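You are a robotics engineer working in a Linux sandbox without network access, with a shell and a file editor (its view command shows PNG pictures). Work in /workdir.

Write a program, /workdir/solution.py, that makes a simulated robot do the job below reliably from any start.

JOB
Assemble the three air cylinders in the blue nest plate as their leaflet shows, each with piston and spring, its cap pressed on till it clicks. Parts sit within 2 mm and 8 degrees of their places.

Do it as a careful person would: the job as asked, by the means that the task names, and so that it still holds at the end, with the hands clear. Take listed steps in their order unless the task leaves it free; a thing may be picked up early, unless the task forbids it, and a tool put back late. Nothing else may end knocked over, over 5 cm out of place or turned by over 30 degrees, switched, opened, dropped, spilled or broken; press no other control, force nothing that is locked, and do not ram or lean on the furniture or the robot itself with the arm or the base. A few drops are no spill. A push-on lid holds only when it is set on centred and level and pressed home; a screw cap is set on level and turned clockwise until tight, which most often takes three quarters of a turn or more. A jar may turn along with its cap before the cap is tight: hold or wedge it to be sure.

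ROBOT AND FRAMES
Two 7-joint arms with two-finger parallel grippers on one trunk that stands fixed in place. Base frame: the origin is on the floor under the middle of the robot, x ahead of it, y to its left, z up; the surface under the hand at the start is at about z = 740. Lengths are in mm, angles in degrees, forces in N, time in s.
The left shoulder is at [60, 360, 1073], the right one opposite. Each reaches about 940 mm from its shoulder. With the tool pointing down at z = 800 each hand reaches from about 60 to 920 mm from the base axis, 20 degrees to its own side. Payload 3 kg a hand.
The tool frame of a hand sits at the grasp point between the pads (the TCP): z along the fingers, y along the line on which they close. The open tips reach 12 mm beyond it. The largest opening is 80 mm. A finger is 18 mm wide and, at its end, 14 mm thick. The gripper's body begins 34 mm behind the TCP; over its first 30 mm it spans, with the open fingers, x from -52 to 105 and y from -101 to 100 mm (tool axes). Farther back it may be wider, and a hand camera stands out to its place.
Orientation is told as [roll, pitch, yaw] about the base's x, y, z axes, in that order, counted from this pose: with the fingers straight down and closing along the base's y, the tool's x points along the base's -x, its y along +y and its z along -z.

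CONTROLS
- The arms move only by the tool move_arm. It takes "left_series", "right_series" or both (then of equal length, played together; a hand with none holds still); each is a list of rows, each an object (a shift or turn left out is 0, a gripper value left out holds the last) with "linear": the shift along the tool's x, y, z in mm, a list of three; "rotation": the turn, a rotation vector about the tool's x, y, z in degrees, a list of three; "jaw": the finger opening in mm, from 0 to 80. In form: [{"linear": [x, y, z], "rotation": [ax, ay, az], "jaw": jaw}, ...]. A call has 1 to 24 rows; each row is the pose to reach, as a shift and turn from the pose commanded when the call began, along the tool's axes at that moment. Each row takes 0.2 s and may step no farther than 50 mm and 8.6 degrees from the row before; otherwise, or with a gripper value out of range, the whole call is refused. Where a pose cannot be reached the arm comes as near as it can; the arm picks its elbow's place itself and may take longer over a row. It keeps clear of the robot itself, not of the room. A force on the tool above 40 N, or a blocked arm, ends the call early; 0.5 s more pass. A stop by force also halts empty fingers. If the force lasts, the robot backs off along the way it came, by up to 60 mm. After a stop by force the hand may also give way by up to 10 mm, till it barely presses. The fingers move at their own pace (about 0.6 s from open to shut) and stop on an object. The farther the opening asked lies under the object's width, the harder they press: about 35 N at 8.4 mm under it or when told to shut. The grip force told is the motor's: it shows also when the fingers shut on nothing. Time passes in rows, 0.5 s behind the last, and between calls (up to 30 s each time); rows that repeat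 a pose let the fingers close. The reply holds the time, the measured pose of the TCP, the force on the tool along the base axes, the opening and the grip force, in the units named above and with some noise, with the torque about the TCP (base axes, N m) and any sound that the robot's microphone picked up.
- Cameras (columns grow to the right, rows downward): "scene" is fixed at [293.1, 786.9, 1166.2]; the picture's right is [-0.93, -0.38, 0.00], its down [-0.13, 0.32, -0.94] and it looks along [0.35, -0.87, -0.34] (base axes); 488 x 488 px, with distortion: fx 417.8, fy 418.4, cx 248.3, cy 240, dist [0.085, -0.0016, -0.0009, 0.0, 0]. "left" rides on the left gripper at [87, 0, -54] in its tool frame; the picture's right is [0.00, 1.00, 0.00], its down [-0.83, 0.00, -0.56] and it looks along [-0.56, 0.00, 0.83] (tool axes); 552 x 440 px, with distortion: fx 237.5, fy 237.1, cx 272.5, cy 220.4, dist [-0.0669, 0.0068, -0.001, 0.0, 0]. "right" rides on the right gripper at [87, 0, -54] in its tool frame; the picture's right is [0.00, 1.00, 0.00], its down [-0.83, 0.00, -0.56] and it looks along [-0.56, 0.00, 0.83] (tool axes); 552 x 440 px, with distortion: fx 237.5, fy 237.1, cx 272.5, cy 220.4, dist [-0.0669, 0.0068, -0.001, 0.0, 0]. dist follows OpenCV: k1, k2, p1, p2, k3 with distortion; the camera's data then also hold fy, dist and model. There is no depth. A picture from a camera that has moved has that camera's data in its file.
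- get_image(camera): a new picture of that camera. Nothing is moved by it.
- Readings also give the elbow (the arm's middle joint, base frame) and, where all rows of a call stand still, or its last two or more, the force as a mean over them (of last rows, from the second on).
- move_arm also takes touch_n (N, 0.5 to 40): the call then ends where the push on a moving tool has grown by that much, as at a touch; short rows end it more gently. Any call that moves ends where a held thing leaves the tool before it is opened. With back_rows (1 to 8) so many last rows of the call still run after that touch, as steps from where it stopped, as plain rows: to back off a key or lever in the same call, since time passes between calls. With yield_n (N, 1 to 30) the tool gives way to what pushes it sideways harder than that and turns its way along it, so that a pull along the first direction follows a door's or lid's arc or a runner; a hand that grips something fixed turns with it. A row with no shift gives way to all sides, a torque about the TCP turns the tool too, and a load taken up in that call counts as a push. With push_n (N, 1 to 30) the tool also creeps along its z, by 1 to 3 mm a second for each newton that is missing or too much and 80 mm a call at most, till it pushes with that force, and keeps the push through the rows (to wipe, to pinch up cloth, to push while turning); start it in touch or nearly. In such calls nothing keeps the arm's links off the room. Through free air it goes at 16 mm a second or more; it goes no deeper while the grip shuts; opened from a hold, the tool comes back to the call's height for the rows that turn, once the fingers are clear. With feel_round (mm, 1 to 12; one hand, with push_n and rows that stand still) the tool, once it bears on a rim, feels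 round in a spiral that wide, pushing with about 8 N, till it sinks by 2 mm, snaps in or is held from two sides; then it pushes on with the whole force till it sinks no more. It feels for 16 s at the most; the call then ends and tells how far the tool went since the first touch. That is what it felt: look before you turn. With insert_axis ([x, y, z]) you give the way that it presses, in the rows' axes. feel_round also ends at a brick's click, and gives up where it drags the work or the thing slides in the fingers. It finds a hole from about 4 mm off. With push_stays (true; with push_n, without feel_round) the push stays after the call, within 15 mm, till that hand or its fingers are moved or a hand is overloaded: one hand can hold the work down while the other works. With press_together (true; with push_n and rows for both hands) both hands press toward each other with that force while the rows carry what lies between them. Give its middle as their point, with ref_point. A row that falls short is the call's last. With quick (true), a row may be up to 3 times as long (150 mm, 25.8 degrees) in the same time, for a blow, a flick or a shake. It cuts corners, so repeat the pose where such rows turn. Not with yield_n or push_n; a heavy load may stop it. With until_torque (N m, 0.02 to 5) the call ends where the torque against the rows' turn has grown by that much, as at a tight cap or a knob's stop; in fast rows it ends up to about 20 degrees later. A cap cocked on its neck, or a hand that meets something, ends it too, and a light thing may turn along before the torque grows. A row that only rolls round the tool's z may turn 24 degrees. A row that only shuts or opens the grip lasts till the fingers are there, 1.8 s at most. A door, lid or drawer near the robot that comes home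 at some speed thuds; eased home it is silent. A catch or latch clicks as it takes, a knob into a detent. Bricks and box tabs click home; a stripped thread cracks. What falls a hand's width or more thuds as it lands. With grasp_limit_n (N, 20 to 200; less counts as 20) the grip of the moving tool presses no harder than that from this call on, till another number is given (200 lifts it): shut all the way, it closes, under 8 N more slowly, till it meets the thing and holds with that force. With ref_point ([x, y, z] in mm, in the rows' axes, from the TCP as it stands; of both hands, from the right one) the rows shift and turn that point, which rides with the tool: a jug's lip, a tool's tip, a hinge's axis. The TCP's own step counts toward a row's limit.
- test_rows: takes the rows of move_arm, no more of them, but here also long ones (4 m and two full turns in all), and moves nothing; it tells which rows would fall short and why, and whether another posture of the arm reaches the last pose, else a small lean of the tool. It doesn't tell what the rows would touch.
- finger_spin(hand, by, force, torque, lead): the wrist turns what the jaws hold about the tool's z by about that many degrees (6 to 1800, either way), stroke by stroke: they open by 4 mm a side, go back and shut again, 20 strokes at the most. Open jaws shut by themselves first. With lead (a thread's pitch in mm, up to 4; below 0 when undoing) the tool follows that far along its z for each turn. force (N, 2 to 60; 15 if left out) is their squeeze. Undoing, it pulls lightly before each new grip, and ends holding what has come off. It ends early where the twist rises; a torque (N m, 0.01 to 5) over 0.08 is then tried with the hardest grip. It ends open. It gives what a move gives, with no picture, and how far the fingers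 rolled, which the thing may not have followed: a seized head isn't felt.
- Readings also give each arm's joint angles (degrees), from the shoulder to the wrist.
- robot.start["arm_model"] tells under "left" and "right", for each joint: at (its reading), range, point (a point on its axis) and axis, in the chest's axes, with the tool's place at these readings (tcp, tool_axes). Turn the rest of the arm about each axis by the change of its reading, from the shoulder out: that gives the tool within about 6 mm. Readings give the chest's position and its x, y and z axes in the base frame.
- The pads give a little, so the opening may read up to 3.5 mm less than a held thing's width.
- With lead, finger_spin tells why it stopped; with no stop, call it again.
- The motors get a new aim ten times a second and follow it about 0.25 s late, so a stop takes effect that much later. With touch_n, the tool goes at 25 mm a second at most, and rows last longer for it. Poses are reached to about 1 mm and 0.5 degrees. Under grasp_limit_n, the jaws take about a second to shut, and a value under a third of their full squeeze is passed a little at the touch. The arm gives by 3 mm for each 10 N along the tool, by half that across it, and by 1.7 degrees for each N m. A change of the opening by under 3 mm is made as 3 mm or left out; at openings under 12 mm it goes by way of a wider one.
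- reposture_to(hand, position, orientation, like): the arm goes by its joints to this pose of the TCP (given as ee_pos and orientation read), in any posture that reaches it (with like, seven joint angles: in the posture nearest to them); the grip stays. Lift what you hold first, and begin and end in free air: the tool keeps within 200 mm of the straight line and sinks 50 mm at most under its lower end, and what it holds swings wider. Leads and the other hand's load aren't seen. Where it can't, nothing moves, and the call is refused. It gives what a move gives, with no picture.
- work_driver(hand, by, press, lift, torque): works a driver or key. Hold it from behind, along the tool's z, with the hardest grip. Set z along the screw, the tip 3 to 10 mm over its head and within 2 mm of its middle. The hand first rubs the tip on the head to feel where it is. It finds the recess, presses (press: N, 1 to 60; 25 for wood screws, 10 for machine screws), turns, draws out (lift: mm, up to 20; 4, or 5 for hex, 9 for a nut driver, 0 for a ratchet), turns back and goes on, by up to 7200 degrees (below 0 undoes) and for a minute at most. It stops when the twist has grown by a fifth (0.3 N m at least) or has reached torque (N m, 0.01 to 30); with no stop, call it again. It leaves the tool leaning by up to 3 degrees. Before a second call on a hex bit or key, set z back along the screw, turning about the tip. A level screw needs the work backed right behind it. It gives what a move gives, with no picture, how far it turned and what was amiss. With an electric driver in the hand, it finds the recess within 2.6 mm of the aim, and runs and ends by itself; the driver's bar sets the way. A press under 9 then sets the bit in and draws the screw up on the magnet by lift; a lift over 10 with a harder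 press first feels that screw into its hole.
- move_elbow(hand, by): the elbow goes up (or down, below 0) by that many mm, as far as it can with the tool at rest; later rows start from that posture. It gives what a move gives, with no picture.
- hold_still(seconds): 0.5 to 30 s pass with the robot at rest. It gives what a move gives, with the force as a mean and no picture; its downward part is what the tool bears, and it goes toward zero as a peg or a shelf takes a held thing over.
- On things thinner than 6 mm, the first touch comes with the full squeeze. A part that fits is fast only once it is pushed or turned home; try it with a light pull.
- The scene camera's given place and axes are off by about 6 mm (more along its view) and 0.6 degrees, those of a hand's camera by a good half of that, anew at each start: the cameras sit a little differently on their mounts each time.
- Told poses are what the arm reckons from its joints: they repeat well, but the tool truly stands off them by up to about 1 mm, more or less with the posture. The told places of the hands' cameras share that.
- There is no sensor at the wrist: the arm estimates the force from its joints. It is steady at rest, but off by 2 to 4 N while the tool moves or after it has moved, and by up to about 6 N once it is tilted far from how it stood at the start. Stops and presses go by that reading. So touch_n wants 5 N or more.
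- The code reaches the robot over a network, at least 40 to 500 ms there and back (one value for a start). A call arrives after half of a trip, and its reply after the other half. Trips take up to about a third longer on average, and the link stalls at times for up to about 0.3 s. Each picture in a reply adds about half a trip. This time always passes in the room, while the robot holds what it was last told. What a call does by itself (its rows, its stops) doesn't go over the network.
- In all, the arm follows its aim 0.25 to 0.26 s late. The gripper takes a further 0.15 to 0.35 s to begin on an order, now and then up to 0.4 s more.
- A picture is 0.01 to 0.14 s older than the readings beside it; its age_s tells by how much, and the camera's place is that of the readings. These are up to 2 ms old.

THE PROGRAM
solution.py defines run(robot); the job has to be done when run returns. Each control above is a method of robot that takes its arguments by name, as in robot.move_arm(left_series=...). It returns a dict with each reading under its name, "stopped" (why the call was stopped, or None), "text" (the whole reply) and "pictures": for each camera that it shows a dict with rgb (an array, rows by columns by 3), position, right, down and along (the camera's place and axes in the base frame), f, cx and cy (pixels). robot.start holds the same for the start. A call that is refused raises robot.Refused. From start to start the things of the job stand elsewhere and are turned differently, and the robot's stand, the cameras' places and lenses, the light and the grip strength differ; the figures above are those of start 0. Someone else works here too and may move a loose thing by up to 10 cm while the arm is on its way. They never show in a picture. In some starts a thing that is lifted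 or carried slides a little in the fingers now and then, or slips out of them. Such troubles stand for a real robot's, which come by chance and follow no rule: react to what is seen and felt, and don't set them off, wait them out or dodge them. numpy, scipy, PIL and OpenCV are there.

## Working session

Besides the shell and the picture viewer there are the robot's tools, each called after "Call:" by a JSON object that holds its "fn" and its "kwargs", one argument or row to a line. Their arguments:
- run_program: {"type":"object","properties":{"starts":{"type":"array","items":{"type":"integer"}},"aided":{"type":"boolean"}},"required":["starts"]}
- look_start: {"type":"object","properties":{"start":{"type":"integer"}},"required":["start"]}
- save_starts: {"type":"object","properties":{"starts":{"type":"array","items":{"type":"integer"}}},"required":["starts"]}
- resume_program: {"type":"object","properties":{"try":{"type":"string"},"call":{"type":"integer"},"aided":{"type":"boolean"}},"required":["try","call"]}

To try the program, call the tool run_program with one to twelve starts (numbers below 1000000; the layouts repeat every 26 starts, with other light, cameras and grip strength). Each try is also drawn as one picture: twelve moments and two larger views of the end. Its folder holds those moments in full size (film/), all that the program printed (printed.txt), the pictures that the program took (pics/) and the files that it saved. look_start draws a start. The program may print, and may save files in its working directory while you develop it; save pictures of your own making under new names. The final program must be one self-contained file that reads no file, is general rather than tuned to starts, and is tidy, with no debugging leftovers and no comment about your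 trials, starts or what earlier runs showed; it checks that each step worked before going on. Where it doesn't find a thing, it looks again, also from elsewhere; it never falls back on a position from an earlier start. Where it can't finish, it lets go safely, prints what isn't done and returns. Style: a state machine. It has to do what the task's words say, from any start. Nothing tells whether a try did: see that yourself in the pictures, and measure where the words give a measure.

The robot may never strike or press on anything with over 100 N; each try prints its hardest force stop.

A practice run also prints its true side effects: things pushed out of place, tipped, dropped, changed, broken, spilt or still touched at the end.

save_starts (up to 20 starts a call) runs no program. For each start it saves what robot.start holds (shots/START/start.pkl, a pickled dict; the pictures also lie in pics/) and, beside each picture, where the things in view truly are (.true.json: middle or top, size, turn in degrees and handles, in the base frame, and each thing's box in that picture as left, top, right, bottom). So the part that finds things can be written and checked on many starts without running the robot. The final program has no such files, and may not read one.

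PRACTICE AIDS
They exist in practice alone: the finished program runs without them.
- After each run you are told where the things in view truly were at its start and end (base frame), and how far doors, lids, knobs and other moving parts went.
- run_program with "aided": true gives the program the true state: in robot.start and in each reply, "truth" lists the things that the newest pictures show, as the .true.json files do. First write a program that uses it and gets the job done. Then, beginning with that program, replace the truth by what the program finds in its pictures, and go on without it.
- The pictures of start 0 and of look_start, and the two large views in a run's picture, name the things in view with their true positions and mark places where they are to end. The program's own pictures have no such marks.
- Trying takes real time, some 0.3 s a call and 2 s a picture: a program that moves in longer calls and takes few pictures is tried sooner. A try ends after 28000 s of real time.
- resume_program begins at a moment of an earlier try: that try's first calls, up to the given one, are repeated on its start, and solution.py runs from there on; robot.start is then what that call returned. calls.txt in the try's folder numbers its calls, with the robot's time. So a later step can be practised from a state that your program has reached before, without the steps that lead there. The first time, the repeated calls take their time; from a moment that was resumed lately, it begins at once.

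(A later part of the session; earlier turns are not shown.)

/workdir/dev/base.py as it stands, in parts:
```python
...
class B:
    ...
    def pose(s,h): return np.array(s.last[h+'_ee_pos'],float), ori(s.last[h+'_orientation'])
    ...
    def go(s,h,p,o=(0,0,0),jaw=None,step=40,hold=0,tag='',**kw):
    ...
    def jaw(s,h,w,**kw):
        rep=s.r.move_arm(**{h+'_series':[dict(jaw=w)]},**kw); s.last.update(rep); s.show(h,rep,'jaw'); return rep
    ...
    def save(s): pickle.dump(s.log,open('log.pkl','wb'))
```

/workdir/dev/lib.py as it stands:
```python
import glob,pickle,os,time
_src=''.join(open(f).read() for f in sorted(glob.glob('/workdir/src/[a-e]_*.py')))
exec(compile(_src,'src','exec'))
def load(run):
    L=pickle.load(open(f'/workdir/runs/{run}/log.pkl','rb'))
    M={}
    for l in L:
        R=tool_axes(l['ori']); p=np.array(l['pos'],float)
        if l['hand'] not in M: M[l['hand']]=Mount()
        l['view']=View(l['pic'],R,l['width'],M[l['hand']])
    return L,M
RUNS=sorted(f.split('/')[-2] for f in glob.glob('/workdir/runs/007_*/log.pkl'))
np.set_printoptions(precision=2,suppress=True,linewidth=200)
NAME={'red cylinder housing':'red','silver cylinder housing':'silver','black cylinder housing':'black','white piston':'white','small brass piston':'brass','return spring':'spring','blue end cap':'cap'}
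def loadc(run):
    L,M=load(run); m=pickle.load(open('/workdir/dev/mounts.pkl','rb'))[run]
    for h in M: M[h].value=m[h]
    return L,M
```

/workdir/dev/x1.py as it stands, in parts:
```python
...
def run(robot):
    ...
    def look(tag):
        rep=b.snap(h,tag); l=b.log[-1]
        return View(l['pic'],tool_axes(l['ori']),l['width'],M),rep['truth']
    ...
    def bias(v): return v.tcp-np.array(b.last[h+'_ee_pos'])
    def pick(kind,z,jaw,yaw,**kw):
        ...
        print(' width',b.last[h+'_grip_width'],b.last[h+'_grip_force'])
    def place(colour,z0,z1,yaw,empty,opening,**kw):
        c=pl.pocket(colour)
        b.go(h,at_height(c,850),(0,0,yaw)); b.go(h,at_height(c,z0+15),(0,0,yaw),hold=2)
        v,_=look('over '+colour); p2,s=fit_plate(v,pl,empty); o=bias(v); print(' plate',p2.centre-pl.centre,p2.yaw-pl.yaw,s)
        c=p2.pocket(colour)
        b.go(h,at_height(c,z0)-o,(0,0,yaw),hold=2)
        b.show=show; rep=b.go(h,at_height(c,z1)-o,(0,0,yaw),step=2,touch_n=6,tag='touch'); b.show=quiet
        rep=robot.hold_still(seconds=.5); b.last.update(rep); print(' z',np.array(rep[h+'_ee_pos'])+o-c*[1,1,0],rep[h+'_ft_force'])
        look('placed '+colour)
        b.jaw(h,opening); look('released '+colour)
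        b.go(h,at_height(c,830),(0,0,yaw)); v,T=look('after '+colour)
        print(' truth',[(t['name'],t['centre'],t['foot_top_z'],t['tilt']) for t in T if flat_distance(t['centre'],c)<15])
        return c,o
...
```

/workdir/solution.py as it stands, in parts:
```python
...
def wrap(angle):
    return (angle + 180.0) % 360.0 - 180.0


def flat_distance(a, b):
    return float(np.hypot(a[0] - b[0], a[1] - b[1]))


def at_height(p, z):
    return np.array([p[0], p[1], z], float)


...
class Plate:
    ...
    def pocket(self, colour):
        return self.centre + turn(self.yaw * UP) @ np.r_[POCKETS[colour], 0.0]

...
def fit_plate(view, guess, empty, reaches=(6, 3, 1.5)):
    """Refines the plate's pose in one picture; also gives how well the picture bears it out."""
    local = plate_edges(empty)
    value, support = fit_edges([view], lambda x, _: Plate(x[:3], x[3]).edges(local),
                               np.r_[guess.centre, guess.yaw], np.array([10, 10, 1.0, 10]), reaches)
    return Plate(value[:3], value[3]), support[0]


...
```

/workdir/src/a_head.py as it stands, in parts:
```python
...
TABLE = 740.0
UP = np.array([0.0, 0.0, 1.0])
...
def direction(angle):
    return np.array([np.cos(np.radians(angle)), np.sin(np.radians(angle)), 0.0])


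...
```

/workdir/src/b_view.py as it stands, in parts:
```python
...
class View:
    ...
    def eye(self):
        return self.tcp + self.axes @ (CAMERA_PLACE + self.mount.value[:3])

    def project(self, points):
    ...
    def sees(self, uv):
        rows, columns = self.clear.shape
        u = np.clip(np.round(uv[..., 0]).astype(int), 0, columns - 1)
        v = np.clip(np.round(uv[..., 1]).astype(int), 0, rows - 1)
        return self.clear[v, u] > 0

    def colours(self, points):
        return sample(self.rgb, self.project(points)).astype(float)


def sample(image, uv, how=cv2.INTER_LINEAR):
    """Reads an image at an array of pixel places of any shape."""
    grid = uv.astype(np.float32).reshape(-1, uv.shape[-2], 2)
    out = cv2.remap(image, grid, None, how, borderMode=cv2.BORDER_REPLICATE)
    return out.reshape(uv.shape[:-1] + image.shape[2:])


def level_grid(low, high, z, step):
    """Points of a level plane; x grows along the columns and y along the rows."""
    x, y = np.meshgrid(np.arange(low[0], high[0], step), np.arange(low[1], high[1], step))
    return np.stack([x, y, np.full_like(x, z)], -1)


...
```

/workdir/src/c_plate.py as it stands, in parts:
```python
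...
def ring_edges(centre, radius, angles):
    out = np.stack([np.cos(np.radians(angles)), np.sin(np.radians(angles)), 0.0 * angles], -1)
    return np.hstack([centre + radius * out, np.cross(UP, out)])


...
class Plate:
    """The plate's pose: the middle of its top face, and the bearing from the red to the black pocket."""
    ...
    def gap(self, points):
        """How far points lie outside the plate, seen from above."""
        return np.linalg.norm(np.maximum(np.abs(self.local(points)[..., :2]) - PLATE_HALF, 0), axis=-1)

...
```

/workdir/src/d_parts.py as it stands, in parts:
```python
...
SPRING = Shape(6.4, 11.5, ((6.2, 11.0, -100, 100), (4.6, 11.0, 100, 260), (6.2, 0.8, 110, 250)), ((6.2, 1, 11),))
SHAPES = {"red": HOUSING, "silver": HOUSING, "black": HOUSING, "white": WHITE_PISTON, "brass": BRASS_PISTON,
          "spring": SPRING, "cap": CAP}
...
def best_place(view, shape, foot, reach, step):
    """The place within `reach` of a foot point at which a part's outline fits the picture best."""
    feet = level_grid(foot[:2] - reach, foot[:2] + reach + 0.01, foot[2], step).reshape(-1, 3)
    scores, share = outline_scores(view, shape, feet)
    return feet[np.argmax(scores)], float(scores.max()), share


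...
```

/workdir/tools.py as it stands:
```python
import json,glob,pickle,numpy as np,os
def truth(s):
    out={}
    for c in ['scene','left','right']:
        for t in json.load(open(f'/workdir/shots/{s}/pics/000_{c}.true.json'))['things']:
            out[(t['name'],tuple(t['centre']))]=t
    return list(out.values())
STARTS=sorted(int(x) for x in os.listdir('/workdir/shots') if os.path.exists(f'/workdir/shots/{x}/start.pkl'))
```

View /tmp/s.png

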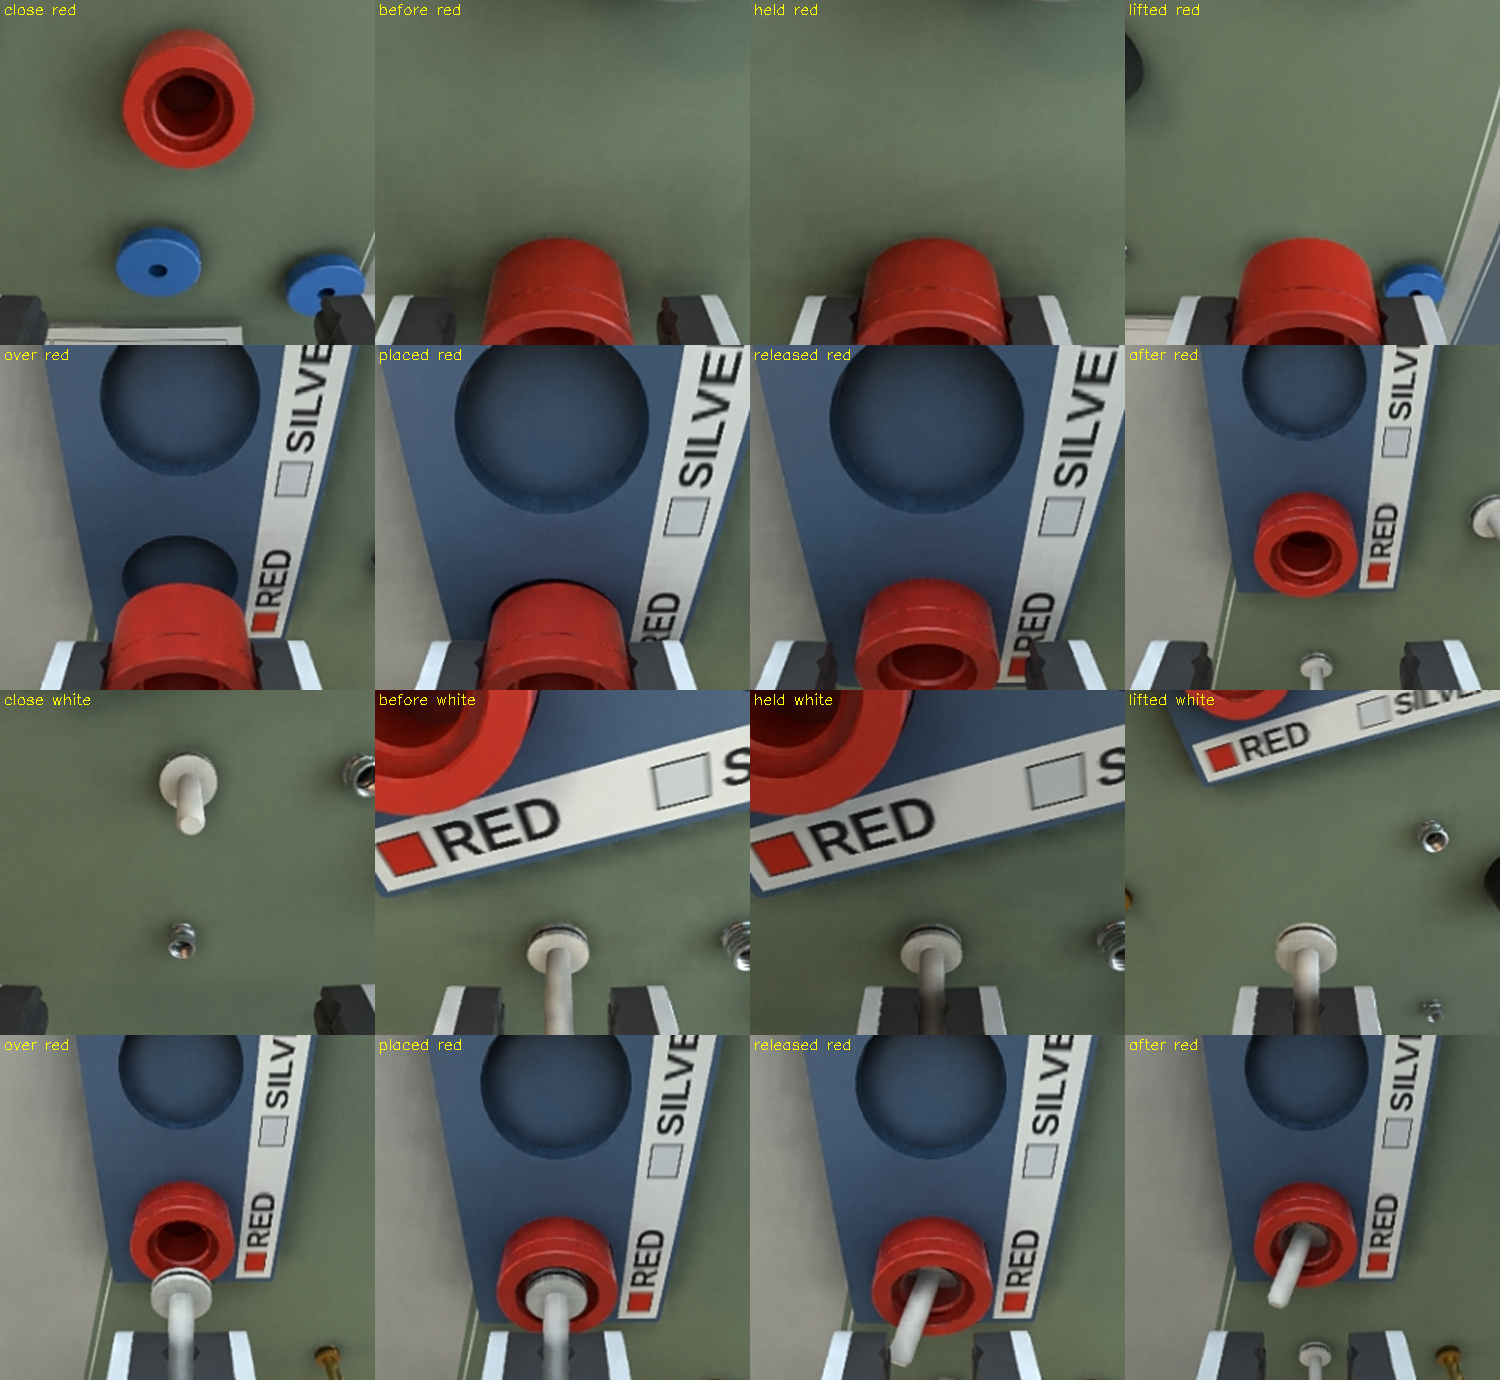

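```bash
cd /workdir; python3 - <<'EOF'
s=open('dev/x1.py').read()
a=s.index("    def place(")
s=s[:a]+'''    def short(rep): return [l for l in rep['text'].split('\\n') if not l.startswith(('left','right','chest','time'))]
    def place(colour,z0,z1,yaw,empty,opening,off=(0,0),push=10,feel=3,**kw):
        c=pl.pocket(colour)
        b.go(h,at_height(c,850),(0,0,yaw)); b.go(h,at_height(c,z0+15),(0,0,yaw),hold=2)
        v,_=look('over '+colour); p2,s=fit_plate(v,pl,empty); o=bias(v); print(' plate',p2.centre-pl.centre,p2.yaw-pl.yaw,s)
        c=p2.pocket(colour)
        b.go(h,at_height(c,z0)-o+[*off,0],(0,0,yaw),hold=2)
        rep=b.go(h,at_height(c,z1)-o+[*off,0],(0,0,yaw),step=2,touch_n=6,tag='touch',hold=2)
        print(' touch',np.array(rep[h+'_ee_pos'])+o-c*[1,1,0],rep[h+'_ft_force'],bool(rep['stopped']),rep['time'])
        look('near '+colour)
        if push:
            rep=robot.move_arm(left_series=[{}]*6,push_n=push,feel_round=feel); b.last.update(rep); b.cmd[h]=b.pose(h)
            print(' feel',np.array(rep[h+'_ee_pos'])+o-c*[1,1,0],rep[h+'_ft_force'],rep['stopped'],short(rep),rep['time'],rep[h+'_grip_width'])
            rep=robot.hold_still(seconds=.5); b.last.update(rep); print(' z',np.array(rep[h+'_ee_pos'])+o-c*[1,1,0],rep[h+'_ft_force']); b.cmd[h]=b.pose(h)
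        look('placed '+colour)
        rep=b.jaw(h,opening); look('released '+colour); print(' open',np.array(rep[h+'_ee_pos'])+o-c*[1,1,0],short(rep))
        b.go(h,at_height(b.cmd[h][0],830),(0,0,yaw)); v,T=look('after '+colour)
        print(' truth',[(t['name'][:9],t['centre'],t['foot_top_z'],t['tilt']) for t in T if flat_distance(t['centre'],c)<15])
        return c,o
    yaw=wrap(pl.yaw); yaw=yaw if abs(yaw)<=90 else wrap(yaw+180)
    offs={'red':(0,0),'silver':(1.2,0),'black':(0,-1.5)}
    left=['red','silver','black']
    for c in offs:
        pick(c,762,60,0); place(c,790,781.5,yaw,list(left),56,offs[c]); left.remove(c)
    for c,k in zip(offs,('white','white','brass')):
        pick(k,775,30,0); place(c,815,806.5,yaw,[],24,offs[c])
    for c in offs:
        pick('spring',754,30,0,grasp_limit_n=20); place(c,812,790,yaw,[],24,push=0)
    for c in offs:
        pick('cap',758,60,0,grasp_limit_n=200); c,o=place(c,815,797,yaw,[],56,np.array(offs[c])*.5,push=30)
    b.go(h,at_height(pl.centre+[-50,0,0],815),(0,0,0),jaw=80); v,T=look('done')
    b.save()
'''
open('dev/x2.py','w').write(s)
EOF
cat src/[a-d]_*.py dev/base.py dev/x2.py > solution.py
```

```text
(no output)
```

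Call:
{"fn": "run_program", "kwargs": {
  "starts": [8],
  "aided": true
}}

```text
start 8: the program ran to its end; ended at 427 s after 301 calls; force stops 1, the hardest at 40 N; side effects: none; picture: runs/009_start8/film.png
truly, at the start (base frame, mm): blue nest plate middle [498.0, 93.0, 749.0], turned 105.0 degrees; red cylinder housing middle [664.0, 268.0, 752.0], turned -67.0 degrees; white piston middle [594.0, 54.0, 759.0], turned 60.0 degrees; return spring middle [591.0, 117.0, 746.0], turned -168.0 degrees; silver cylinder housing middle [562.0, 284.0, 752.0], turned 99.0 degrees; white piston middle [546.0, -76.0, 759.0], turned -54.0 degrees; return spring middle [671.0, 51.0, 746.0], turned -88.0 degrees; black cylinder housing middle [619.0, 174.0, 752.0], turned -7.0 degrees; small brass piston middle [631.0, -56.0, 759.0], turned -110.0 degrees; return spring middle [738.0, 146.0, 746.0], turned -87.0 degrees; blue end cap middle [749.0, 255.0, 746.0], turned -175.0 degrees; blue end cap middle [768.0, 339.0, 746.0], turned -101.0 degrees; blue end cap middle [404.0, 302.0, 746.0], turned -87.0 degrees; solenoid coil middle [592.0, 456.0, 754.0], turned -85.0 degrees; brass thumb nut middle [528.0, 515.0, 747.0], turned 90.0 degrees; solenoid coil middle [592.0, 514.0, 754.0], turned -102.0 degrees
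truly, at the end (base frame, mm): blue nest plate middle [492.0, 93.0, 749.0], turned 105.0 degrees; red cylinder housing middle [504.0, 32.0, 762.0], turned -121.0 degrees; white piston middle [504.0, 32.0, 772.0], turned 10.0 degrees; silver cylinder housing middle [487.0, 91.0, 762.0], turned 36.0 degrees; white piston middle [487.0, 91.0, 772.0], turned -118.0 degrees; black cylinder housing middle [472.0, 151.0, 762.0], turned -77.0 degrees; small brass piston middle [633.0, -28.0, 746.0], turned 146.0 degrees; blue end cap middle [504.0, 32.0, 777.0], turned 116.0 degrees; blue end cap middle [487.0, 91.0, 777.0], turned -176.0 degrees; blue end cap middle [472.0, 151.0, 777.0], turned -159.0 degrees; yellow coil cap middle [648.0, 455.0, 747.0], turned 90.0 degrees; brass thumb nut middle [528.0, 515.0, 747.0], turned 90.0 degrees; air cylinder leaflet middle [902.0, 90.0, 873.0], turned -90.0 degrees
0, 762.0], [750.0, 775.0], 0), ('white pis', [507.0, 32.0, 772.0], [753.0, 791.0], 0), ('return sp', [508.0, 32.0, 765.0], [759.0, 770.0], 0), ('blue end ', [507.0, 32.0, 777.0], [772.0, 783.0], 0)]
cap [ 0.41  2.28 -0.24] 0.959714740063756 0.8538622444058642 bias [ 0.31 -0.05 -0.72]
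jaw l [768.6 341.1 758.3] err [ 0.5  -0.23 -0.42] [ 0.   0.1 -0. ] F [-0.2, 1.3, -0.2] w 38.2 29.4 t 362.8  ['stops so far: 1, the hardest at 40 N']
 width 38.2 29.4
 plate [-1.63 -0.06 -0.63] -1.0580327061716446 0.7844930795522836
 touch [  0.75  -0.24 796.78] [2.9, 0.9, 1.6] False 373.5
 feel [ -4.15   0.26 788.58] [0.7, 1.4, 2.6] stopped in row 6 (left hand): it sank and bears again, or is held from two sides; the commanded pose is now the measured one ['the left tool went since the first touch: [-5.0, 0.8, -0.9]', 'heard: snap', 'stops so far: 1, the hardest at 40 N', 'stopped in row 6 (left hand): it sank and bears again, or is held from two sides; the commanded pose is now the measured one'] 382.0 38.0
 z [ -4.25   0.36 788.58] [1.3, 1.1, 2.6]
 open [ -4.35   0.36 788.48] ['stops so far: 1, the hardest at 40 N']
 truth [('blue nest', [493.0, 93.0, 749.0], [740.0, 758.0], 0), ('silver cy', [487.0, 92.0, 762.0], [750.0, 775.0], 0), ('white pis', [487.0, 92.0, 772.0], [753.0, 791.0], 0), ('return sp', [488.0, 91.0, 765.0], [759.0, 770.0], 0), ('blue end ', [487.0, 92.0, 777.0], [772.0, 783.0], 0)]
cap [ 0.57  1.03 -0.2 ] 0.9691582450371076 0.8785237441828222 bias [ 0.29 -0.45 -0.82]
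jaw l [404.5 303.7 757.5] err [ 0.22  0.22 -1.32] [ 0.1 -0.1 -0.2] F [0.9, 1.0, 0.5] w 39.1 28.6 t 398.6  ['stops so far: 1, the hardest at 40 N']
 width 39.1 29.4
 plate [-4.69 -0.26 -0.16] -1.159400087846322 0.8026951381138393
 touch [ -0.03  -0.17 796.48] [1.0, -0.6, -0.4] False 409.2
 feel [ -0.93   0.33 786.88] [1.1, -0.2, 2.5] stopped in row 6 (left hand): it sank and bears again, or is held from two sides; the commanded pose is now the measured one ['the left tool went since the first touch: [-1.6, 0.7, -2.3]', 'heard: snap', 'stops so far: 1, the hardest at 40 N', 'stopped in row 6 (left hand): it sank and bears again, or is held from two sides; the commanded pose is now the measured one'] 418.9 38.9
 z [ -0.93   0.33 786.88] [1.2, -0.2, 2.6]
 open [ -0.83   0.23 785.58] ['stops so far: 1, the hardest at 40 N']
 truth [('black cyl', [472.0, 151.0, 762.0], [750.0, 775.0], 0), ('return sp', [473.0, 152.0, 759.0], [753.0, 764.0], 0), ('blue end ', [472.0, 151.0, 777.0], [772.0, 783.0], 0)]
```

```bash
cd /workdir; sed -e 's/stopped in row 6 (left hand)://g; s/the commanded pose is now the measured one//g; s/stops so far: 1, the hardest at 40 N//g' runs/009_start8/printed.txt | cut -c1-300 | head -92 | grep -v "^ open\|^ width\|^ z "
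```

```text
cal [ 1.31  0.35  1.76  0.08  0.4  -0.02  0.63] Plate(centre=array([499.29,  93.79, 758.  ]), yaw=np.float64(105.68918380807885)) [0.98 0.98 0.97 0.98 0.98 0.98 0.98 0.98]
12
red [0.95 1.84 0.43] 0.941867876163904 0.9309159699860994 bias [ 0.69 -0.26 -0.92]
jaw l [663.8 270.  763.2] err [-0.45 -0.1   0.28] [ 0.2 -0.1 -0.1] F [1.0, -1.7, -1.6] w 39.1 29.1 t 35.1  
 plate [ 0.23  0.29 -0.07] -0.05612324466456187 0.9017992846538566
 touch [  0.54  -0.42 781.83] [1.2, -0.5, 0.2] False 45.2
 feel [ -0.66  -0.22 771.93] [0.8, -0.8, 0.3]  it sank and bears again, or is held from two sides;  ['the left tool went since the first touch: [-1.2, 0.2, -7.4]', ' it sank and bears again, or is held from two sides; '] 48.3 39.1
 truth [('red cylin', [510.0, 31.0, 762.0], [750.0, 775.0], 0)]
silver [0.27 1.97 0.47] 0.9276174171599063 0.8998771457497133 bias [ 0.7  -0.2  -0.57]
jaw l [561.8 286.8 762.6] err [0.23 0.63 0.03] [0. 0. 0.] F [2.1, -1.2, 0.8] w 39.1 28.7 t 64.6  
 plate [0.26 0.37 0.16] -0.05854041827507217 0.7718418784763502
 touch [  1.54   0.44 781.43] [0.4, -1.4, 0.1] False 74.7
 feel [  0.14  -0.46 771.13] [0.4, -1.0, 1.3]  it sank and bears again, or is held from two sides;  ['the left tool went since the first touch: [-0.9, -0.2, -7.3]', ' it sank and bears again, or is held from two sides; '] 77.9 38.3
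 truth [('blue nest', [498.0, 93.0, 749.0], [740.0, 758.0], 0), ('silver cy', [493.0, 92.0, 762.0], [750.0, 775.0], 0)]
black [1.24 1.31 0.25] 0.9004700489313779 0.7908443416561093 bias [ 0.79 -0.16 -0.97]
jaw l [619.4 175.6 762.9] err [-0.05  0.13 -0.07] [-0.1 -0.1  0.1] F [1.0, -2.8, 1.3] w 39.1 28.6 t 94.9  
 plate [0.2  0.38 0.31] -0.008649768094059596 0.7241951893951933
 touch [ -0.14  -0.72 781.48] [-0.2, -2.0, 0.4] False 105.0
 feel [ -2.74  -0.32 771.78] [0.8, -1.1, 0.3]  it sank and bears again, or is held from two sides;  ['the left tool went since the first touch: [-2.6, 0.1, 0.0]', ' it sank and bears again, or is held from two sides; '] 113.7 39.1
 truth [('black cyl', [474.0, 151.0, 762.0], [750.0, 775.0], 0)]
white [1.66 1.49 0.23] 0.8871690253473125 0.9117147127787272 bias [ 0.4  -0.5  -0.77]
jaw l [595.8  56.  776.3] err [0.54 0.01 0.53] [ 0.  -0.1  0.3] F [0.8, -1.2, 0.4] w 7.0 29.2 t 129.1  
 plate [-0.6  -0.26 -0.12] 0.5479000595989447 0.9920798967469413
 touch [  0.32   0.13 806.43] [0.8, -1.1, 2.4] False 138.7
 feel [ -1.18   1.73 786.63] [-6.7, -0.1, 9.9] None ['the left tool went since the first touch: [-2.0, 1.4, -1.3]'] 157.4 7.0
 truth [('red cylin', [508.0, 31.0, 762.0], [750.0, 775.0], 0), ('white pis', [508.0, 31.0, 772.0], [753.0, 791.0], 0)]
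white [1.43 0.37 0.22] 0.9278167202841198 0.8683028221130371 bias [ 0.48 -0.36 -0.97]
jaw l [547.4 -74.8 773.3] err [ 0.46  0.47 -2.67] [-0.  -0.4 -0.7] F [-1.1, 1.5, -1.5] w 6.8 29.5 t 173.6  
 plate [-1.69 -0.63 -0.34] -0.46629412643318346 0.9927814317786176
 touch [  2.47   0.4  803.63] [1.2, -0.5, 1.5] False 183.3
 feel [  0.37   0.2  786.83] [-0.2, -0.5, 1.6]  it sank and bears again, or is held from two sides;  ['the left tool went since the first touch: [-2.6, 0.1, -16.4]', ' it sank and bears again, or is held from two sides; '] 188.5 7.0
 truth [('blue nest', [496.0, 93.0, 749.0], [740.0, 758.0], 0), ('silver cy', [491.0, 91.0, 762.0], [750.0, 775.0], 0), ('white pis', [491.0, 92.0, 772.0], [753.0, 791.0], 0)]
brass [ 0.1   1.05 -0.02] 0.8940805664723247 0.6896046229771206 bias [ 0.39 -0.06 -0.82]
jaw l [630.3 -54.8 775.8] err [-0.41  0.1  -0.02] [ 0.  -0.1  0. ] F [-1.0, -1.0, -0.2] w 7.0 29.2 t 204.4  
 plate [-2.1 -0.7 -0.2] -0.49966863104798165 0.9935792865175189
 touch [  0.02  -1.15 807.18] [-1.7, -1.2, -1.7] False 214.4
 feel [  2.22   1.55 786.58] [-0.1, 0.7, 2.2]  the force on the tool passed its limit at 40 N (the readings are from after the stop);  ['the left tool went since the first touch: [2.5, 2.7, 0.0]', '', ' the force on the tool passed its limit at 40 N (the readings are from after the stop); '] 225.9 0
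 truth [('black cyl', [476.0, 152.0, 762.0], [750.0, 775.0], 0)]
spring [1.27 1.14 0.01] 0.7860176840646693 0.6806904140271639 bias [ 0.62 -0.56 -0.62]
jaw l [591.7 118.6 754.1] err [ 0.04 -0.09 -0.52] [ 0.   0.1 -0.1] F [-1.2, -1.3, 1.0] w 11.9 17.6 t 243.0  ['']
 plate [-1.64  0.34 -0.39] -0.9042991957886102 1.001833169767172
 touch [  0.77  -0.15 789.28] [0.2, 0.1, -0.2] False 254.2
 truth [('red cylin', [508.0, 32.0, 762.0], [750.0, 775.0], 0), ('white pis', [508.0, 32.0, 772.0], [753.0, 791.0], 0), ('return sp', [508.0, 31.0, 765.0], [759.0, 770.0], 0)]
spring [ 0.98  1.66 -0.01] 0.7584803296940662 0.6962988000167044 bias [ 0.72 -0.22 -1.02]
jaw l [672.   53.2 753.9] err [ 0.74  0.32 -1.12] [0.3 0.1 0.2] F [0.2, 0.3, 0.7] w 12.2 16.2 t 269.4  ['']
 plate [-1.68  0.32 -0.3 ] -0.9012698002057533 0.9928187900119357
 touch [  0.82   0.1  789.78] [1.5, 0.2, 1.7] False 281.0
 truth [('blue nest', [496.0, 93.0, 749.0], [740.0, 758.0], 0), ('silver cy', [491.0, 92.0, 762.0], [750.0, 775.0], 0), ('white pis', [492.0, 92.0, 772.0], [753.0, 791.0], 0), ('return sp', [492.0, 92.0, 765.0], [759.0, 770.0], 0)]
spring [1.2  1.98 0.  ] 0.8930795224760352 0.7186822891235352 bias [ 0.62 -0.2  -0.87]
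jaw l [739.3 148.9 753.8] err [ 0.73  0.72 -1.07] [ 0.1  0.1 -0.1] F [0.4, -1.2, -0.4] w 12.2 16.4 t 297.4  ['']
 plate [-1.41  0.22 -0.21] -0.9057229354392291 0.9938279469807942
 touch [  0.76   0.11 789.73] [1.7, 0.2, -1.0] False 308.5
 truth [('black cyl', [476.0, 152.0, 762.0], [750.0, 775.0], 0), ('return sp', [477.0, 152.0, 759.0], [753.0, 764.0], 0)]
cap [ 0.68  1.47 -0.1 ] 0.9731950078533085 0.9010172714421778 bias [ 0.41 -0.12 -0.47]
jaw l [749.2 257.5 757.9] err [-0.07  0.91 -0.57] [-0.1  0.1  0.2] F [0.7, 0.1, 0.6] w 39.1 28.4 t 323.6  ['']
 plate [-1.79  0.46 -0.28] -0.9291720841689113 0.9918258954893868
 touch [  0.78   0.17 796.83] [0.1, -1.1, 0.8] False 334.3
 feel [ -0.12   0.57 786.53] [0.4, -0.7, 2.3]  it sank and bears again, or is held from two sides;  ['the left tool went since the first touch: [-1.0, 0.6, -2.7]', 'heard: snap', '', ' it sank and bears again, or is held from two sides; '] 345.5 38.5
 truth [('red cylin', [507.0, 32.0, 762.0], [750.0, 775.0], 0), ('white pis', [507.0, 32.0, 772.0], [753.0, 791.0], 0), ('return sp', [508.0, 32.0, 765.0], [759.0, 770.0], 0), ('blue end ', [507.0, 32.0, 777.0], [772.0, 783.0], 0)]
cap [ 0.41  2.28 -0.24] 0.959714740063756 0.8538622444058642 bias [ 0.31 -0.05 -0.72]
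jaw l [768.6 341.1 758.3] err [ 0.5  -0.23 -0.42] [ 0.   0.1 -0. ] F [-0.2, 1.3, -0.2] w 38.2 29.4 t 362.8  ['']
 plate [-1.63 -0.06 -0.63] -1.0580327061716446 0.7844930795522836
 touch [  0.75  -0.24 796.78] [2.9, 0.9, 1.6] False 373.5
 feel [ -4.15   0.26 788.58] [0.7, 1.4, 2.6]  it sank and bears again, or is held from two sides;  ['the left tool went since the first touch: [-5.0, 0.8, -0.9]', 'heard: snap', '', ' it sank and bears again, or is held from two sides; '] 382.0 38.0
```

```bash
cd /workdir; python3 -c "
from tools import *
import collections,pickle,glob
S=collections.defaultdict(list)
for s in STARTS:
    T=truth(s)
    P=[t for t in T if any(k in t['name'] for k in ['housing','piston','spring','end cap'])]
    for t in T: S[t['name']].append((t['size'],t['foot_top_z'],t['yaw']))
    L=[t for t in T if 'leaflet' in t['name']]
    if L:
        l=L[0]; fx=l['centre'][0]-l['size'][1]/2 if l['size'][0]>300 else l['centre'][0]-l['size'][0]/2
        P.sort(key=lambda t:-t['centre'][0])
        print(s,l['centre'],l['size'],l['yaw'],'front',fx,[(t['name'][:7],int(t['centre'][0]-fx),int(t['centre'][1]-l['centre'][1])) for t in P[:2]])
for f in glob.glob('runs/007*/log.pkl'):
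    for l in pickle.load(open(f,'rb')):
        for t in l['truth']: S[t['name']].append((t['size'],t['foot_top_z'],t['yaw']))
for k,v in S.items(): print(k,len(v),v[0])
"
```

```text
1 [895.0, -8.0, 873.0] [420.0, 193.0, 265.0] -87.0 front 798.5 [('blue en', -62, -71), ('small b', -95, -220)]
14 [953.0, 70.0, 873.0] [420.0, 193.0, 265.0] -88.0 front 856.5 [('return ', -10, -250), ('white p', -48, -263)]
blue nest plate 405 ([192.0, 76.0, 18.0], [740.0, 758.0], -80.0)
red cylinder housing 405 ([40.0, 40.0, 25.0], [740.0, 765.0], 7.0)
white piston 810 ([20.0, 20.0, 38.0], [740.0, 778.0], -95.0)
return spring 1215 ([13.0, 13.0, 12.0], [740.0, 751.0], 34.0)
silver cylinder housing 405 ([40.0, 40.0, 25.0], [740.0, 765.0], -64.0)
black cylinder housing 405 ([40.0, 40.0, 25.0], [740.0, 765.0], 151.0)
small brass piston 405 ([16.0, 16.0, 38.0], [740.0, 778.0], -3.0)
blue end cap 1215 ([40.0, 40.0, 12.0], [740.0, 752.0], 163.0)
solenoid coil 286 ([22.0, 33.0, 28.0], [740.0, 768.0], -85.0)
yellow coil cap 168 ([18.0, 18.0, 14.0], [740.0, 753.0], 90.0)
pressure gauge 109 ([40.0, 40.0, 37.0], [746.0, 783.0], -90.0)
air cylinder leaflet 153 ([420.0, 193.0, 265.0], [740.0, 1005.0], -87.0)
brass thumb nut 307 ([25.0, 24.0, 15.0], [740.0, 755.0], 90.0)
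white silencer 11 ([18.0, 21.0, 39.0], [749.0, 788.0], 90.0)
badge box 65 ([70.0, 100.0, 50.0], [740.0, 790.0], -88.0)
wheel box 32 ([70.0, 100.0, 50.0], [740.0, 790.0], -93.0)
sticker box 7 ([70.0, 100.0, 50.0], [740.0, 790.0], -89.0)
magnet box 6 ([70.0, 100.0, 50.0], [740.0, 790.0], -86.0)
drilled parts holder 4 ([170.0, 40.0, 16.0], [740.0, 756.0], -90.0)
```

View /workdir/runs/009_start8/film.png

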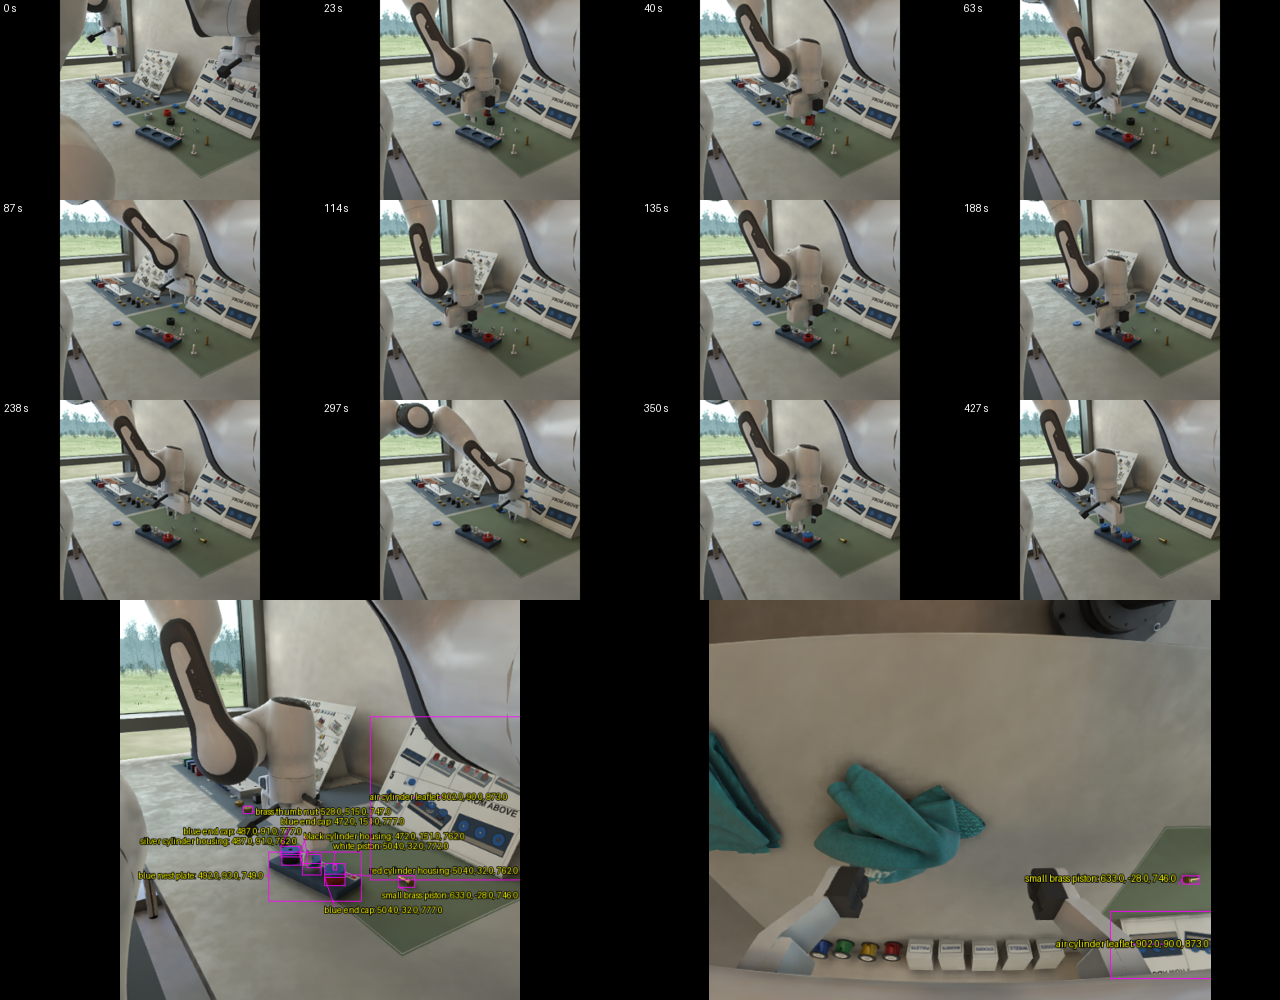

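```bash
cd /workdir/dev; cat > t_leaf.py <<'EOF'
from lib import *
ims=[]
for run in RUNS:
    L,M=loadc(run); T={}
    for l in L:
        for t in l['truth']: T[(t['name'],tuple(t['centre']))]=t
    T=list(T.values())
    l=[t for t in T if 'leaflet' in t['name']][0]
    n=direction(l['yaw']+90); c=np.array(l['centre'])
    P=sorted([(round((np.array(t['centre'])-c)@n+96.5),round((np.array(t['centre'])-c)@direction(l['yaw'])),t['name'][:7]) for t in T if t['name'] in NAME])[::-1]
    print(run,l['centre'],l['yaw'],P[:3])
    grid=level_grid((300,-520),(1000,640),TABLE,2.5)
    total, weights = np.zeros(grid.shape, np.float32), np.full(grid.shape[:2], 1e-9, np.float32)
    for v in [l['view'] for l in L if l['tag']=='survey']:
        uv=v.project(grid); w=v.sees(uv)*((v.eye[2]-TABLE)/np.linalg.norm(grid-v.eye,axis=-1))**16
        total+=sample(v.rgb,uv)*w[...,None]; weights+=w
    im=(total/weights[...,None]).astype(np.uint8)[...,::-1].copy()
    a=c-96.5*n
    cv2.line(im,tuple(((a[:2]+210*direction(l['yaw'])[:2]-[300,-520])/2.5).astype(int)),tuple(((a[:2]-210*direction(l['yaw'])[:2]-[300,-520])/2.5).astype(int)),(0,0,255),1)
    ims.append(im[::-1])
cv2.imwrite('/tmp/s.png',np.vstack([np.hstack(ims[:4]),np.hstack(ims[4:])]))
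EOF
python3 t_leaf.py
```

```text
007_start26 [951.0, 111.0, 873.0] -92.0 [(-101, 256, 'white p'), (-116, -70, 'white p'), (-121, 181, 'blue en')]
007_start30 [954.0, 88.0, 873.0] -89.0 [(-64, -335, 'red cyl'), (-66, -33, 'return '), (-96, 180, 'return ')]
007_start32 [961.0, 127.0, 873.0] -90.0 [(-42, -129, 'silver '), (-118, -15, 'black c'), (-132, 192, 'white p')]
007_start35 [1003.0, 119.0, 873.0] -91.0 [(-66, 243, 'small b'), (-72, -135, 'black c'), (-86, 120, 'blue en')]
007_start41 [990.0, 164.0, 873.0] -96.0 [(-36, 180, 'white p'), (-83, 329, 'small b'), (-123, 112, 'return ')]
007_start42 [896.0, 140.0, 873.0] -87.0 [(-40, -348, 'blue en'), (-74, -62, 'white p'), (-79, 15, 'return ')]
007_start46 [906.0, 198.0, 873.0] -89.0 [(-121, -58, 'silver '), (-125, -208, 'blue en'), (-126, 189, 'blue en')]
007_start49 [1008.0, 188.0, 873.0] -90.0 [(-56, 22, 'small b'), (-72, 73, 'return '), (-98, -206, 'blue en')]
```

View /tmp/s.png

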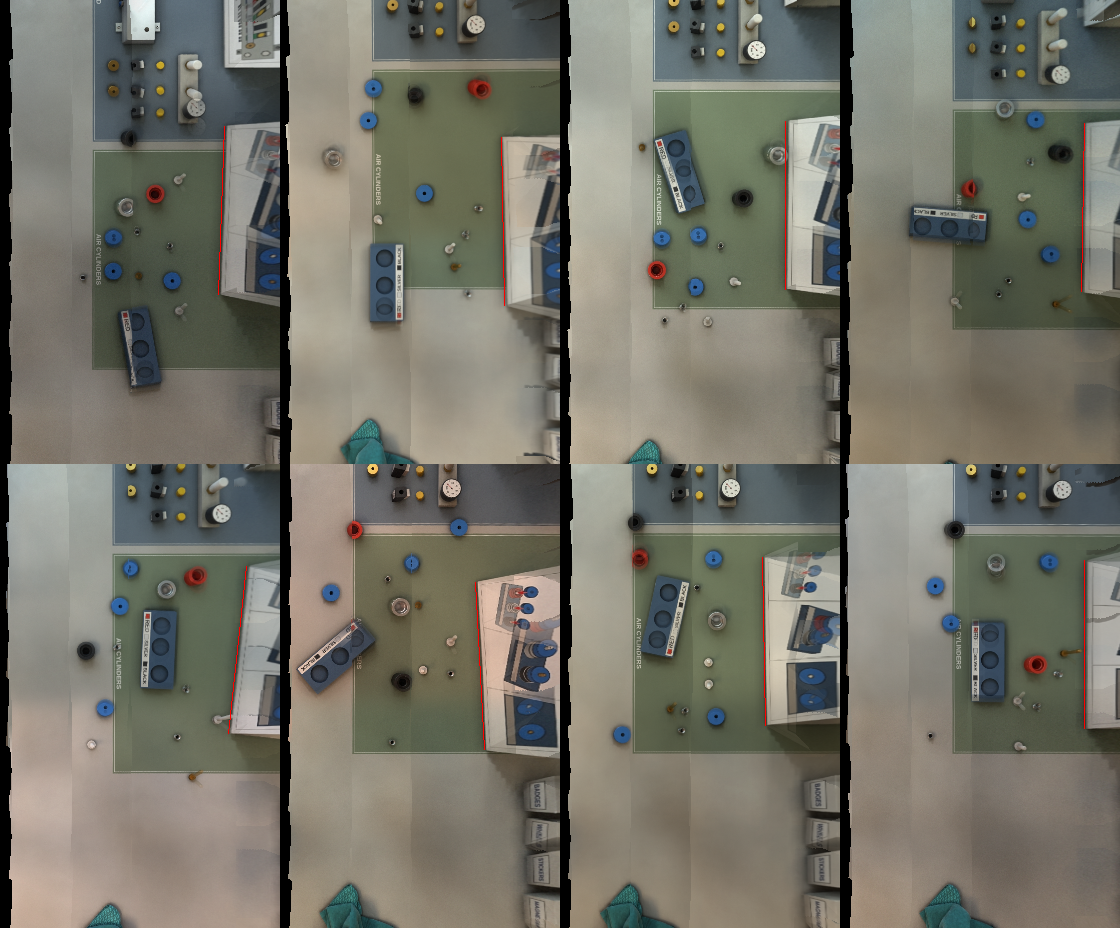

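```bash
cd /workdir/dev; cat > t_col.py <<'EOF'
from lib import *
import collections
FACE={'red':(17,25),'silver':(17,25),'black':(17,25),'cap':(12,11.5),'white':(7.5,6),'brass':(6.2,6),'spring':(5.5,9)}
C=collections.defaultdict(list)
for run in RUNS:
    L,M=loadc(run)
    for l in L:
        v=l['view']
        for t in l['truth']:
            k=NAME.get(t['name'])
            if not k: continue
            f=at_height(t['centre'],TABLE)
            if flat_distance(f,v.eye)>130: continue
            g,s,sh=best_place(v,SHAPES[k],f,3,.75)
            if sh<.95: continue
            r,z=FACE[k]
            c=np.median(v.colours(ring_edges(g+z*UP,r,np.arange(0,360,10.))[:,:3]),0)
            C[k].append((*c,np.percentile(v.rgb[v.clear>0].mean(1),50),s,l['tag']=='survey'))
for k,v in C.items():
    v=np.array(v); q=[0,3,50,97,100]
    print(k,len(v),'R/G',np.percentile(v[:,0]/v[:,1],q),'B/G',np.percentile(v[:,2]/v[:,1],q),'lum',np.percentile(v[:,:3].mean(1),q),'rel',np.percentile(v[:,:3].mean(1)/v[:,3],q))
    print('    score survey',np.percentile(v[v[:,5]==1,4],q),'close',np.percentile(v[v[:,5]==0,4],q))
EOF
python3 t_col.py
cat > t_blob.py <<'EOF'
from lib import *
def stand_out(view,grid):
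    uv=view.project(grid); image=sample(view.rgb,uv)
    back=cv2.medianBlur(image,31)
    d=np.abs(np.log(image+25.)-np.log(back+25.)).max(2)
    return np.clip((d-0.08)/0.2,0,1).astype(np.float32), view.sees(uv)
ims=[];pos=[];neg=[]
for run in RUNS:
    L,M=loadc(run); T={}
    for l in L:
        if l['tag']!='survey': continue
        for t in l['truth']: T[(t['name'],tuple(t['centre']))]=t
    T=list(T.values()); t0=time.time()
    step=1.5
    grid=level_grid((300,-520),(920,640),TABLE+6,step)
    total, weights = np.zeros(grid.shape[:2], np.float32), np.full(grid.shape[:2], 1e-9, np.float32)
    S=[l['view'] for l in L if l['tag']=='survey']
    for v in S:
        d,seen=stand_out(v,grid); w=seen*((v.eye[2]-TABLE)/np.linalg.norm(grid-v.eye,axis=-1))**16
        total+=d*w; weights+=w
    m=total/weights
    y,x=np.mgrid[-14:15,-14:15]*step; r=np.hypot(x,y)
    k=(r<6)/(r<6).sum()-((r>12)&(r<20))/((r>12)&(r<20)).sum()
    sc=cv2.filter2D(m,-1,k.astype(np.float32))
    peaks=(sc>.25)&(sc>=cv2.dilate(sc,np.ones((11,11),np.uint8)))
    print(run,peaks.sum(),time.time()-t0)
    found=0
    for p,s in zip(grid[peaks],sc[peaks]):
        p=at_height(p,TABLE)
        near=min(T,key=lambda t:flat_distance(t['centre'],p)); d=flat_distance(near['centre'],p)
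        vs=sorted([v for v in S if v.sees(v.project(p+6*UP))],key=lambda v:flat_distance(v.eye,p))[:3]
        res=[best_place(v,SPRING,p,3,.75) for v in vs]
        o=np.mean([r_[1] for r_ in res]); c=np.median(vs[0].colours(ring_edges(res[0][0]+9*UP,5.5,np.arange(0,360,10.))[:,:3]),0)
        row=(round(float(s),2),round(float(o),2),round(c[0]/c[1],2),round(c[2]/c[1],2),run[-2:],near['name'][:9],int(d),p[:2].astype(int).tolist())
        if near['name']=='return spring' and d<5: pos.append(row); found+=1
        elif not (near['name'] in NAME and d<25) and not any('nest' in t['name'] and Plate(at_height(t['centre'],758),t['yaw']).gap(p)<8 for t in T): neg.append(row)
    if found<3: print('  missed')
    ims.append((m*255).astype(np.uint8)[::-1])
cv2.imwrite('/tmp/s.png',cv2.resize(np.vstack([np.hstack(ims[:4]),np.hstack(ims[4:])]),None,fx=.7,fy=.7,interpolation=cv2.INTER_AREA))
pos.sort(key=lambda r:r[0]+r[1]); neg.sort(key=lambda r:-r[0]-r[1])
for r in pos[:8]: print('POS',*r)
for r in [n for n in neg if n[3]>.7][:12]: print('NEG',*r)
EOF
python3 t_blob.py
```

```text
black 27 R/G [0.92 0.93 1.02 1.29 1.3 ] B/G [0.86 0.86 0.95 1.03 1.04] lum [29.17 29.82 35.   73.74 74.  ] rel [0.23 0.24 0.35 0.74 0.83]
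    score survey [0.85 0.85 0.9  0.94 0.95] close [0.87 0.87 0.91 0.94 0.95]
silver 36 R/G [0.91 0.91 1.03 1.23 1.25] B/G [0.84 0.85 0.92 0.99 1.  ] lum [ 94.33  97.25 118.25 169.47 216.33] rel [0.77 0.8  1.28 1.92 2.03]
    score survey [0.77 0.8  0.94 0.96 0.97] close [0.73 0.8  0.93 0.96 0.97]
cap 120 R/G [0.43 0.44 0.5  0.61 0.69] B/G [1.42 1.46 1.59 1.71 1.73] lum [ 66.33  71.    93.83 115.41 120.83] rel [0.61 0.63 0.98 1.19 1.44]
    score survey [0.91 0.91 0.95 0.97 0.97] close [0.89 0.92 0.96 0.97 0.98]
red 34 R/G [2.14 3.08 3.67 4.11 4.24] B/G [0.64 0.66 0.72 0.81 0.92] lum [ 60.17  60.17  77.    91.48 123.  ] rel [0.55 0.57 0.86 0.96 0.97]
    score survey [0.9  0.91 0.94 0.96 0.96] close [0.91 0.91 0.95 0.96 0.96]
white 83 R/G [0.97 0.98 1.04 1.18 1.19] B/G [0.85 0.86 0.9  0.96 0.98] lum [105.83 110.82 150.   174.26 188.83] rel [0.99 1.02 1.59 1.78 1.82]
    score survey [0.83 0.84 0.91 0.94 0.95] close [0.77 0.82 0.93 0.96 0.97]
spring 137 R/G [0.9  0.93 1.02 1.15 1.19] B/G [0.81 0.84 0.9  0.98 1.  ] lum [ 56.67  62.51  91.67 136.79 152.  ] rel [0.59 0.65 0.94 1.31 1.44]
    score survey [0.47 0.49 0.66 0.84 0.85] close [0.33 0.43 0.65 0.89 0.91]
brass 38 R/G [1.25 1.26 1.47 1.69 1.73] B/G [0.27 0.29 0.37 0.46 0.48] lum [33.67 39.98 57.42 82.84 85.67] rel [0.34 0.4  0.58 0.76 0.77]
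    score survey [0.75 0.75 0.8  0.91 0.92] close [0.75 0.77 0.85 0.91 0.93]
007_start26 173 1.171231746673584
007_start30 112 1.045905590057373
  missed
007_start32 133 1.0930018424987793
  missed
007_start35 134 1.0823559761047363
007_start41 135 1.1785242557525635
007_start42 171 1.1758337020874023
007_start46 170 1.0883357524871826
007_start49 127 1.1032204627990723
  missed
POS 0.56 0.47 0.95 0.92 41 return sp 3 [589, 176]
POS 0.67 0.43 1.02 0.89 49 return sp 2 [784, 32]
POS 0.76 0.36 1.04 0.86 30 return sp 2 [793, 117]
POS 0.68 0.44 0.99 0.92 32 return sp 3 [604, -133]
POS 0.76 0.39 1.02 0.89 35 return sp 3 [774, 233]
POS 0.74 0.52 1.01 0.89 46 return sp 4 [612, 21]
POS 0.77 0.5 1.0 0.95 30 return sp 0 [765, -95]
POS 0.81 0.46 0.99 0.91 41 return sp 4 [763, 74]
NEG 0.85 0.38 0.65 0.95 49 return sp 440 [504, -481]
NEG 0.74 0.45 0.69 1.23 26 brass thu 143 [597, 617]
NEG 0.83 0.36 1.13 0.78 46 badge box 58 [919, -233]
NEG 0.82 0.36 0.63 0.94 46 blue end  444 [405, -481]
NEG 0.72 0.45 0.98 1.04 26 solenoid  15 [627, 477]
NEG 0.81 0.34 0.65 0.93 42 return sp 459 [405, -481]
NEG 0.75 0.4 0.95 0.97 41 solenoid  19 [709, 573]
NEG 0.8 0.34 0.94 0.92 35 white sil 87 [804, 602]
NEG 0.7 0.44 1.06 0.97 42 solenoid  24 [615, 563]
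NEG 0.87 0.25 0.55 0.96 42 magnet bo 378 [583, -520]
NEG 0.69 0.43 1.0 0.92 30 solenoid  16 [652, 567]
NEG 0.65 0.45 1.02 0.9 26 solenoid  13 [655, 357]
```

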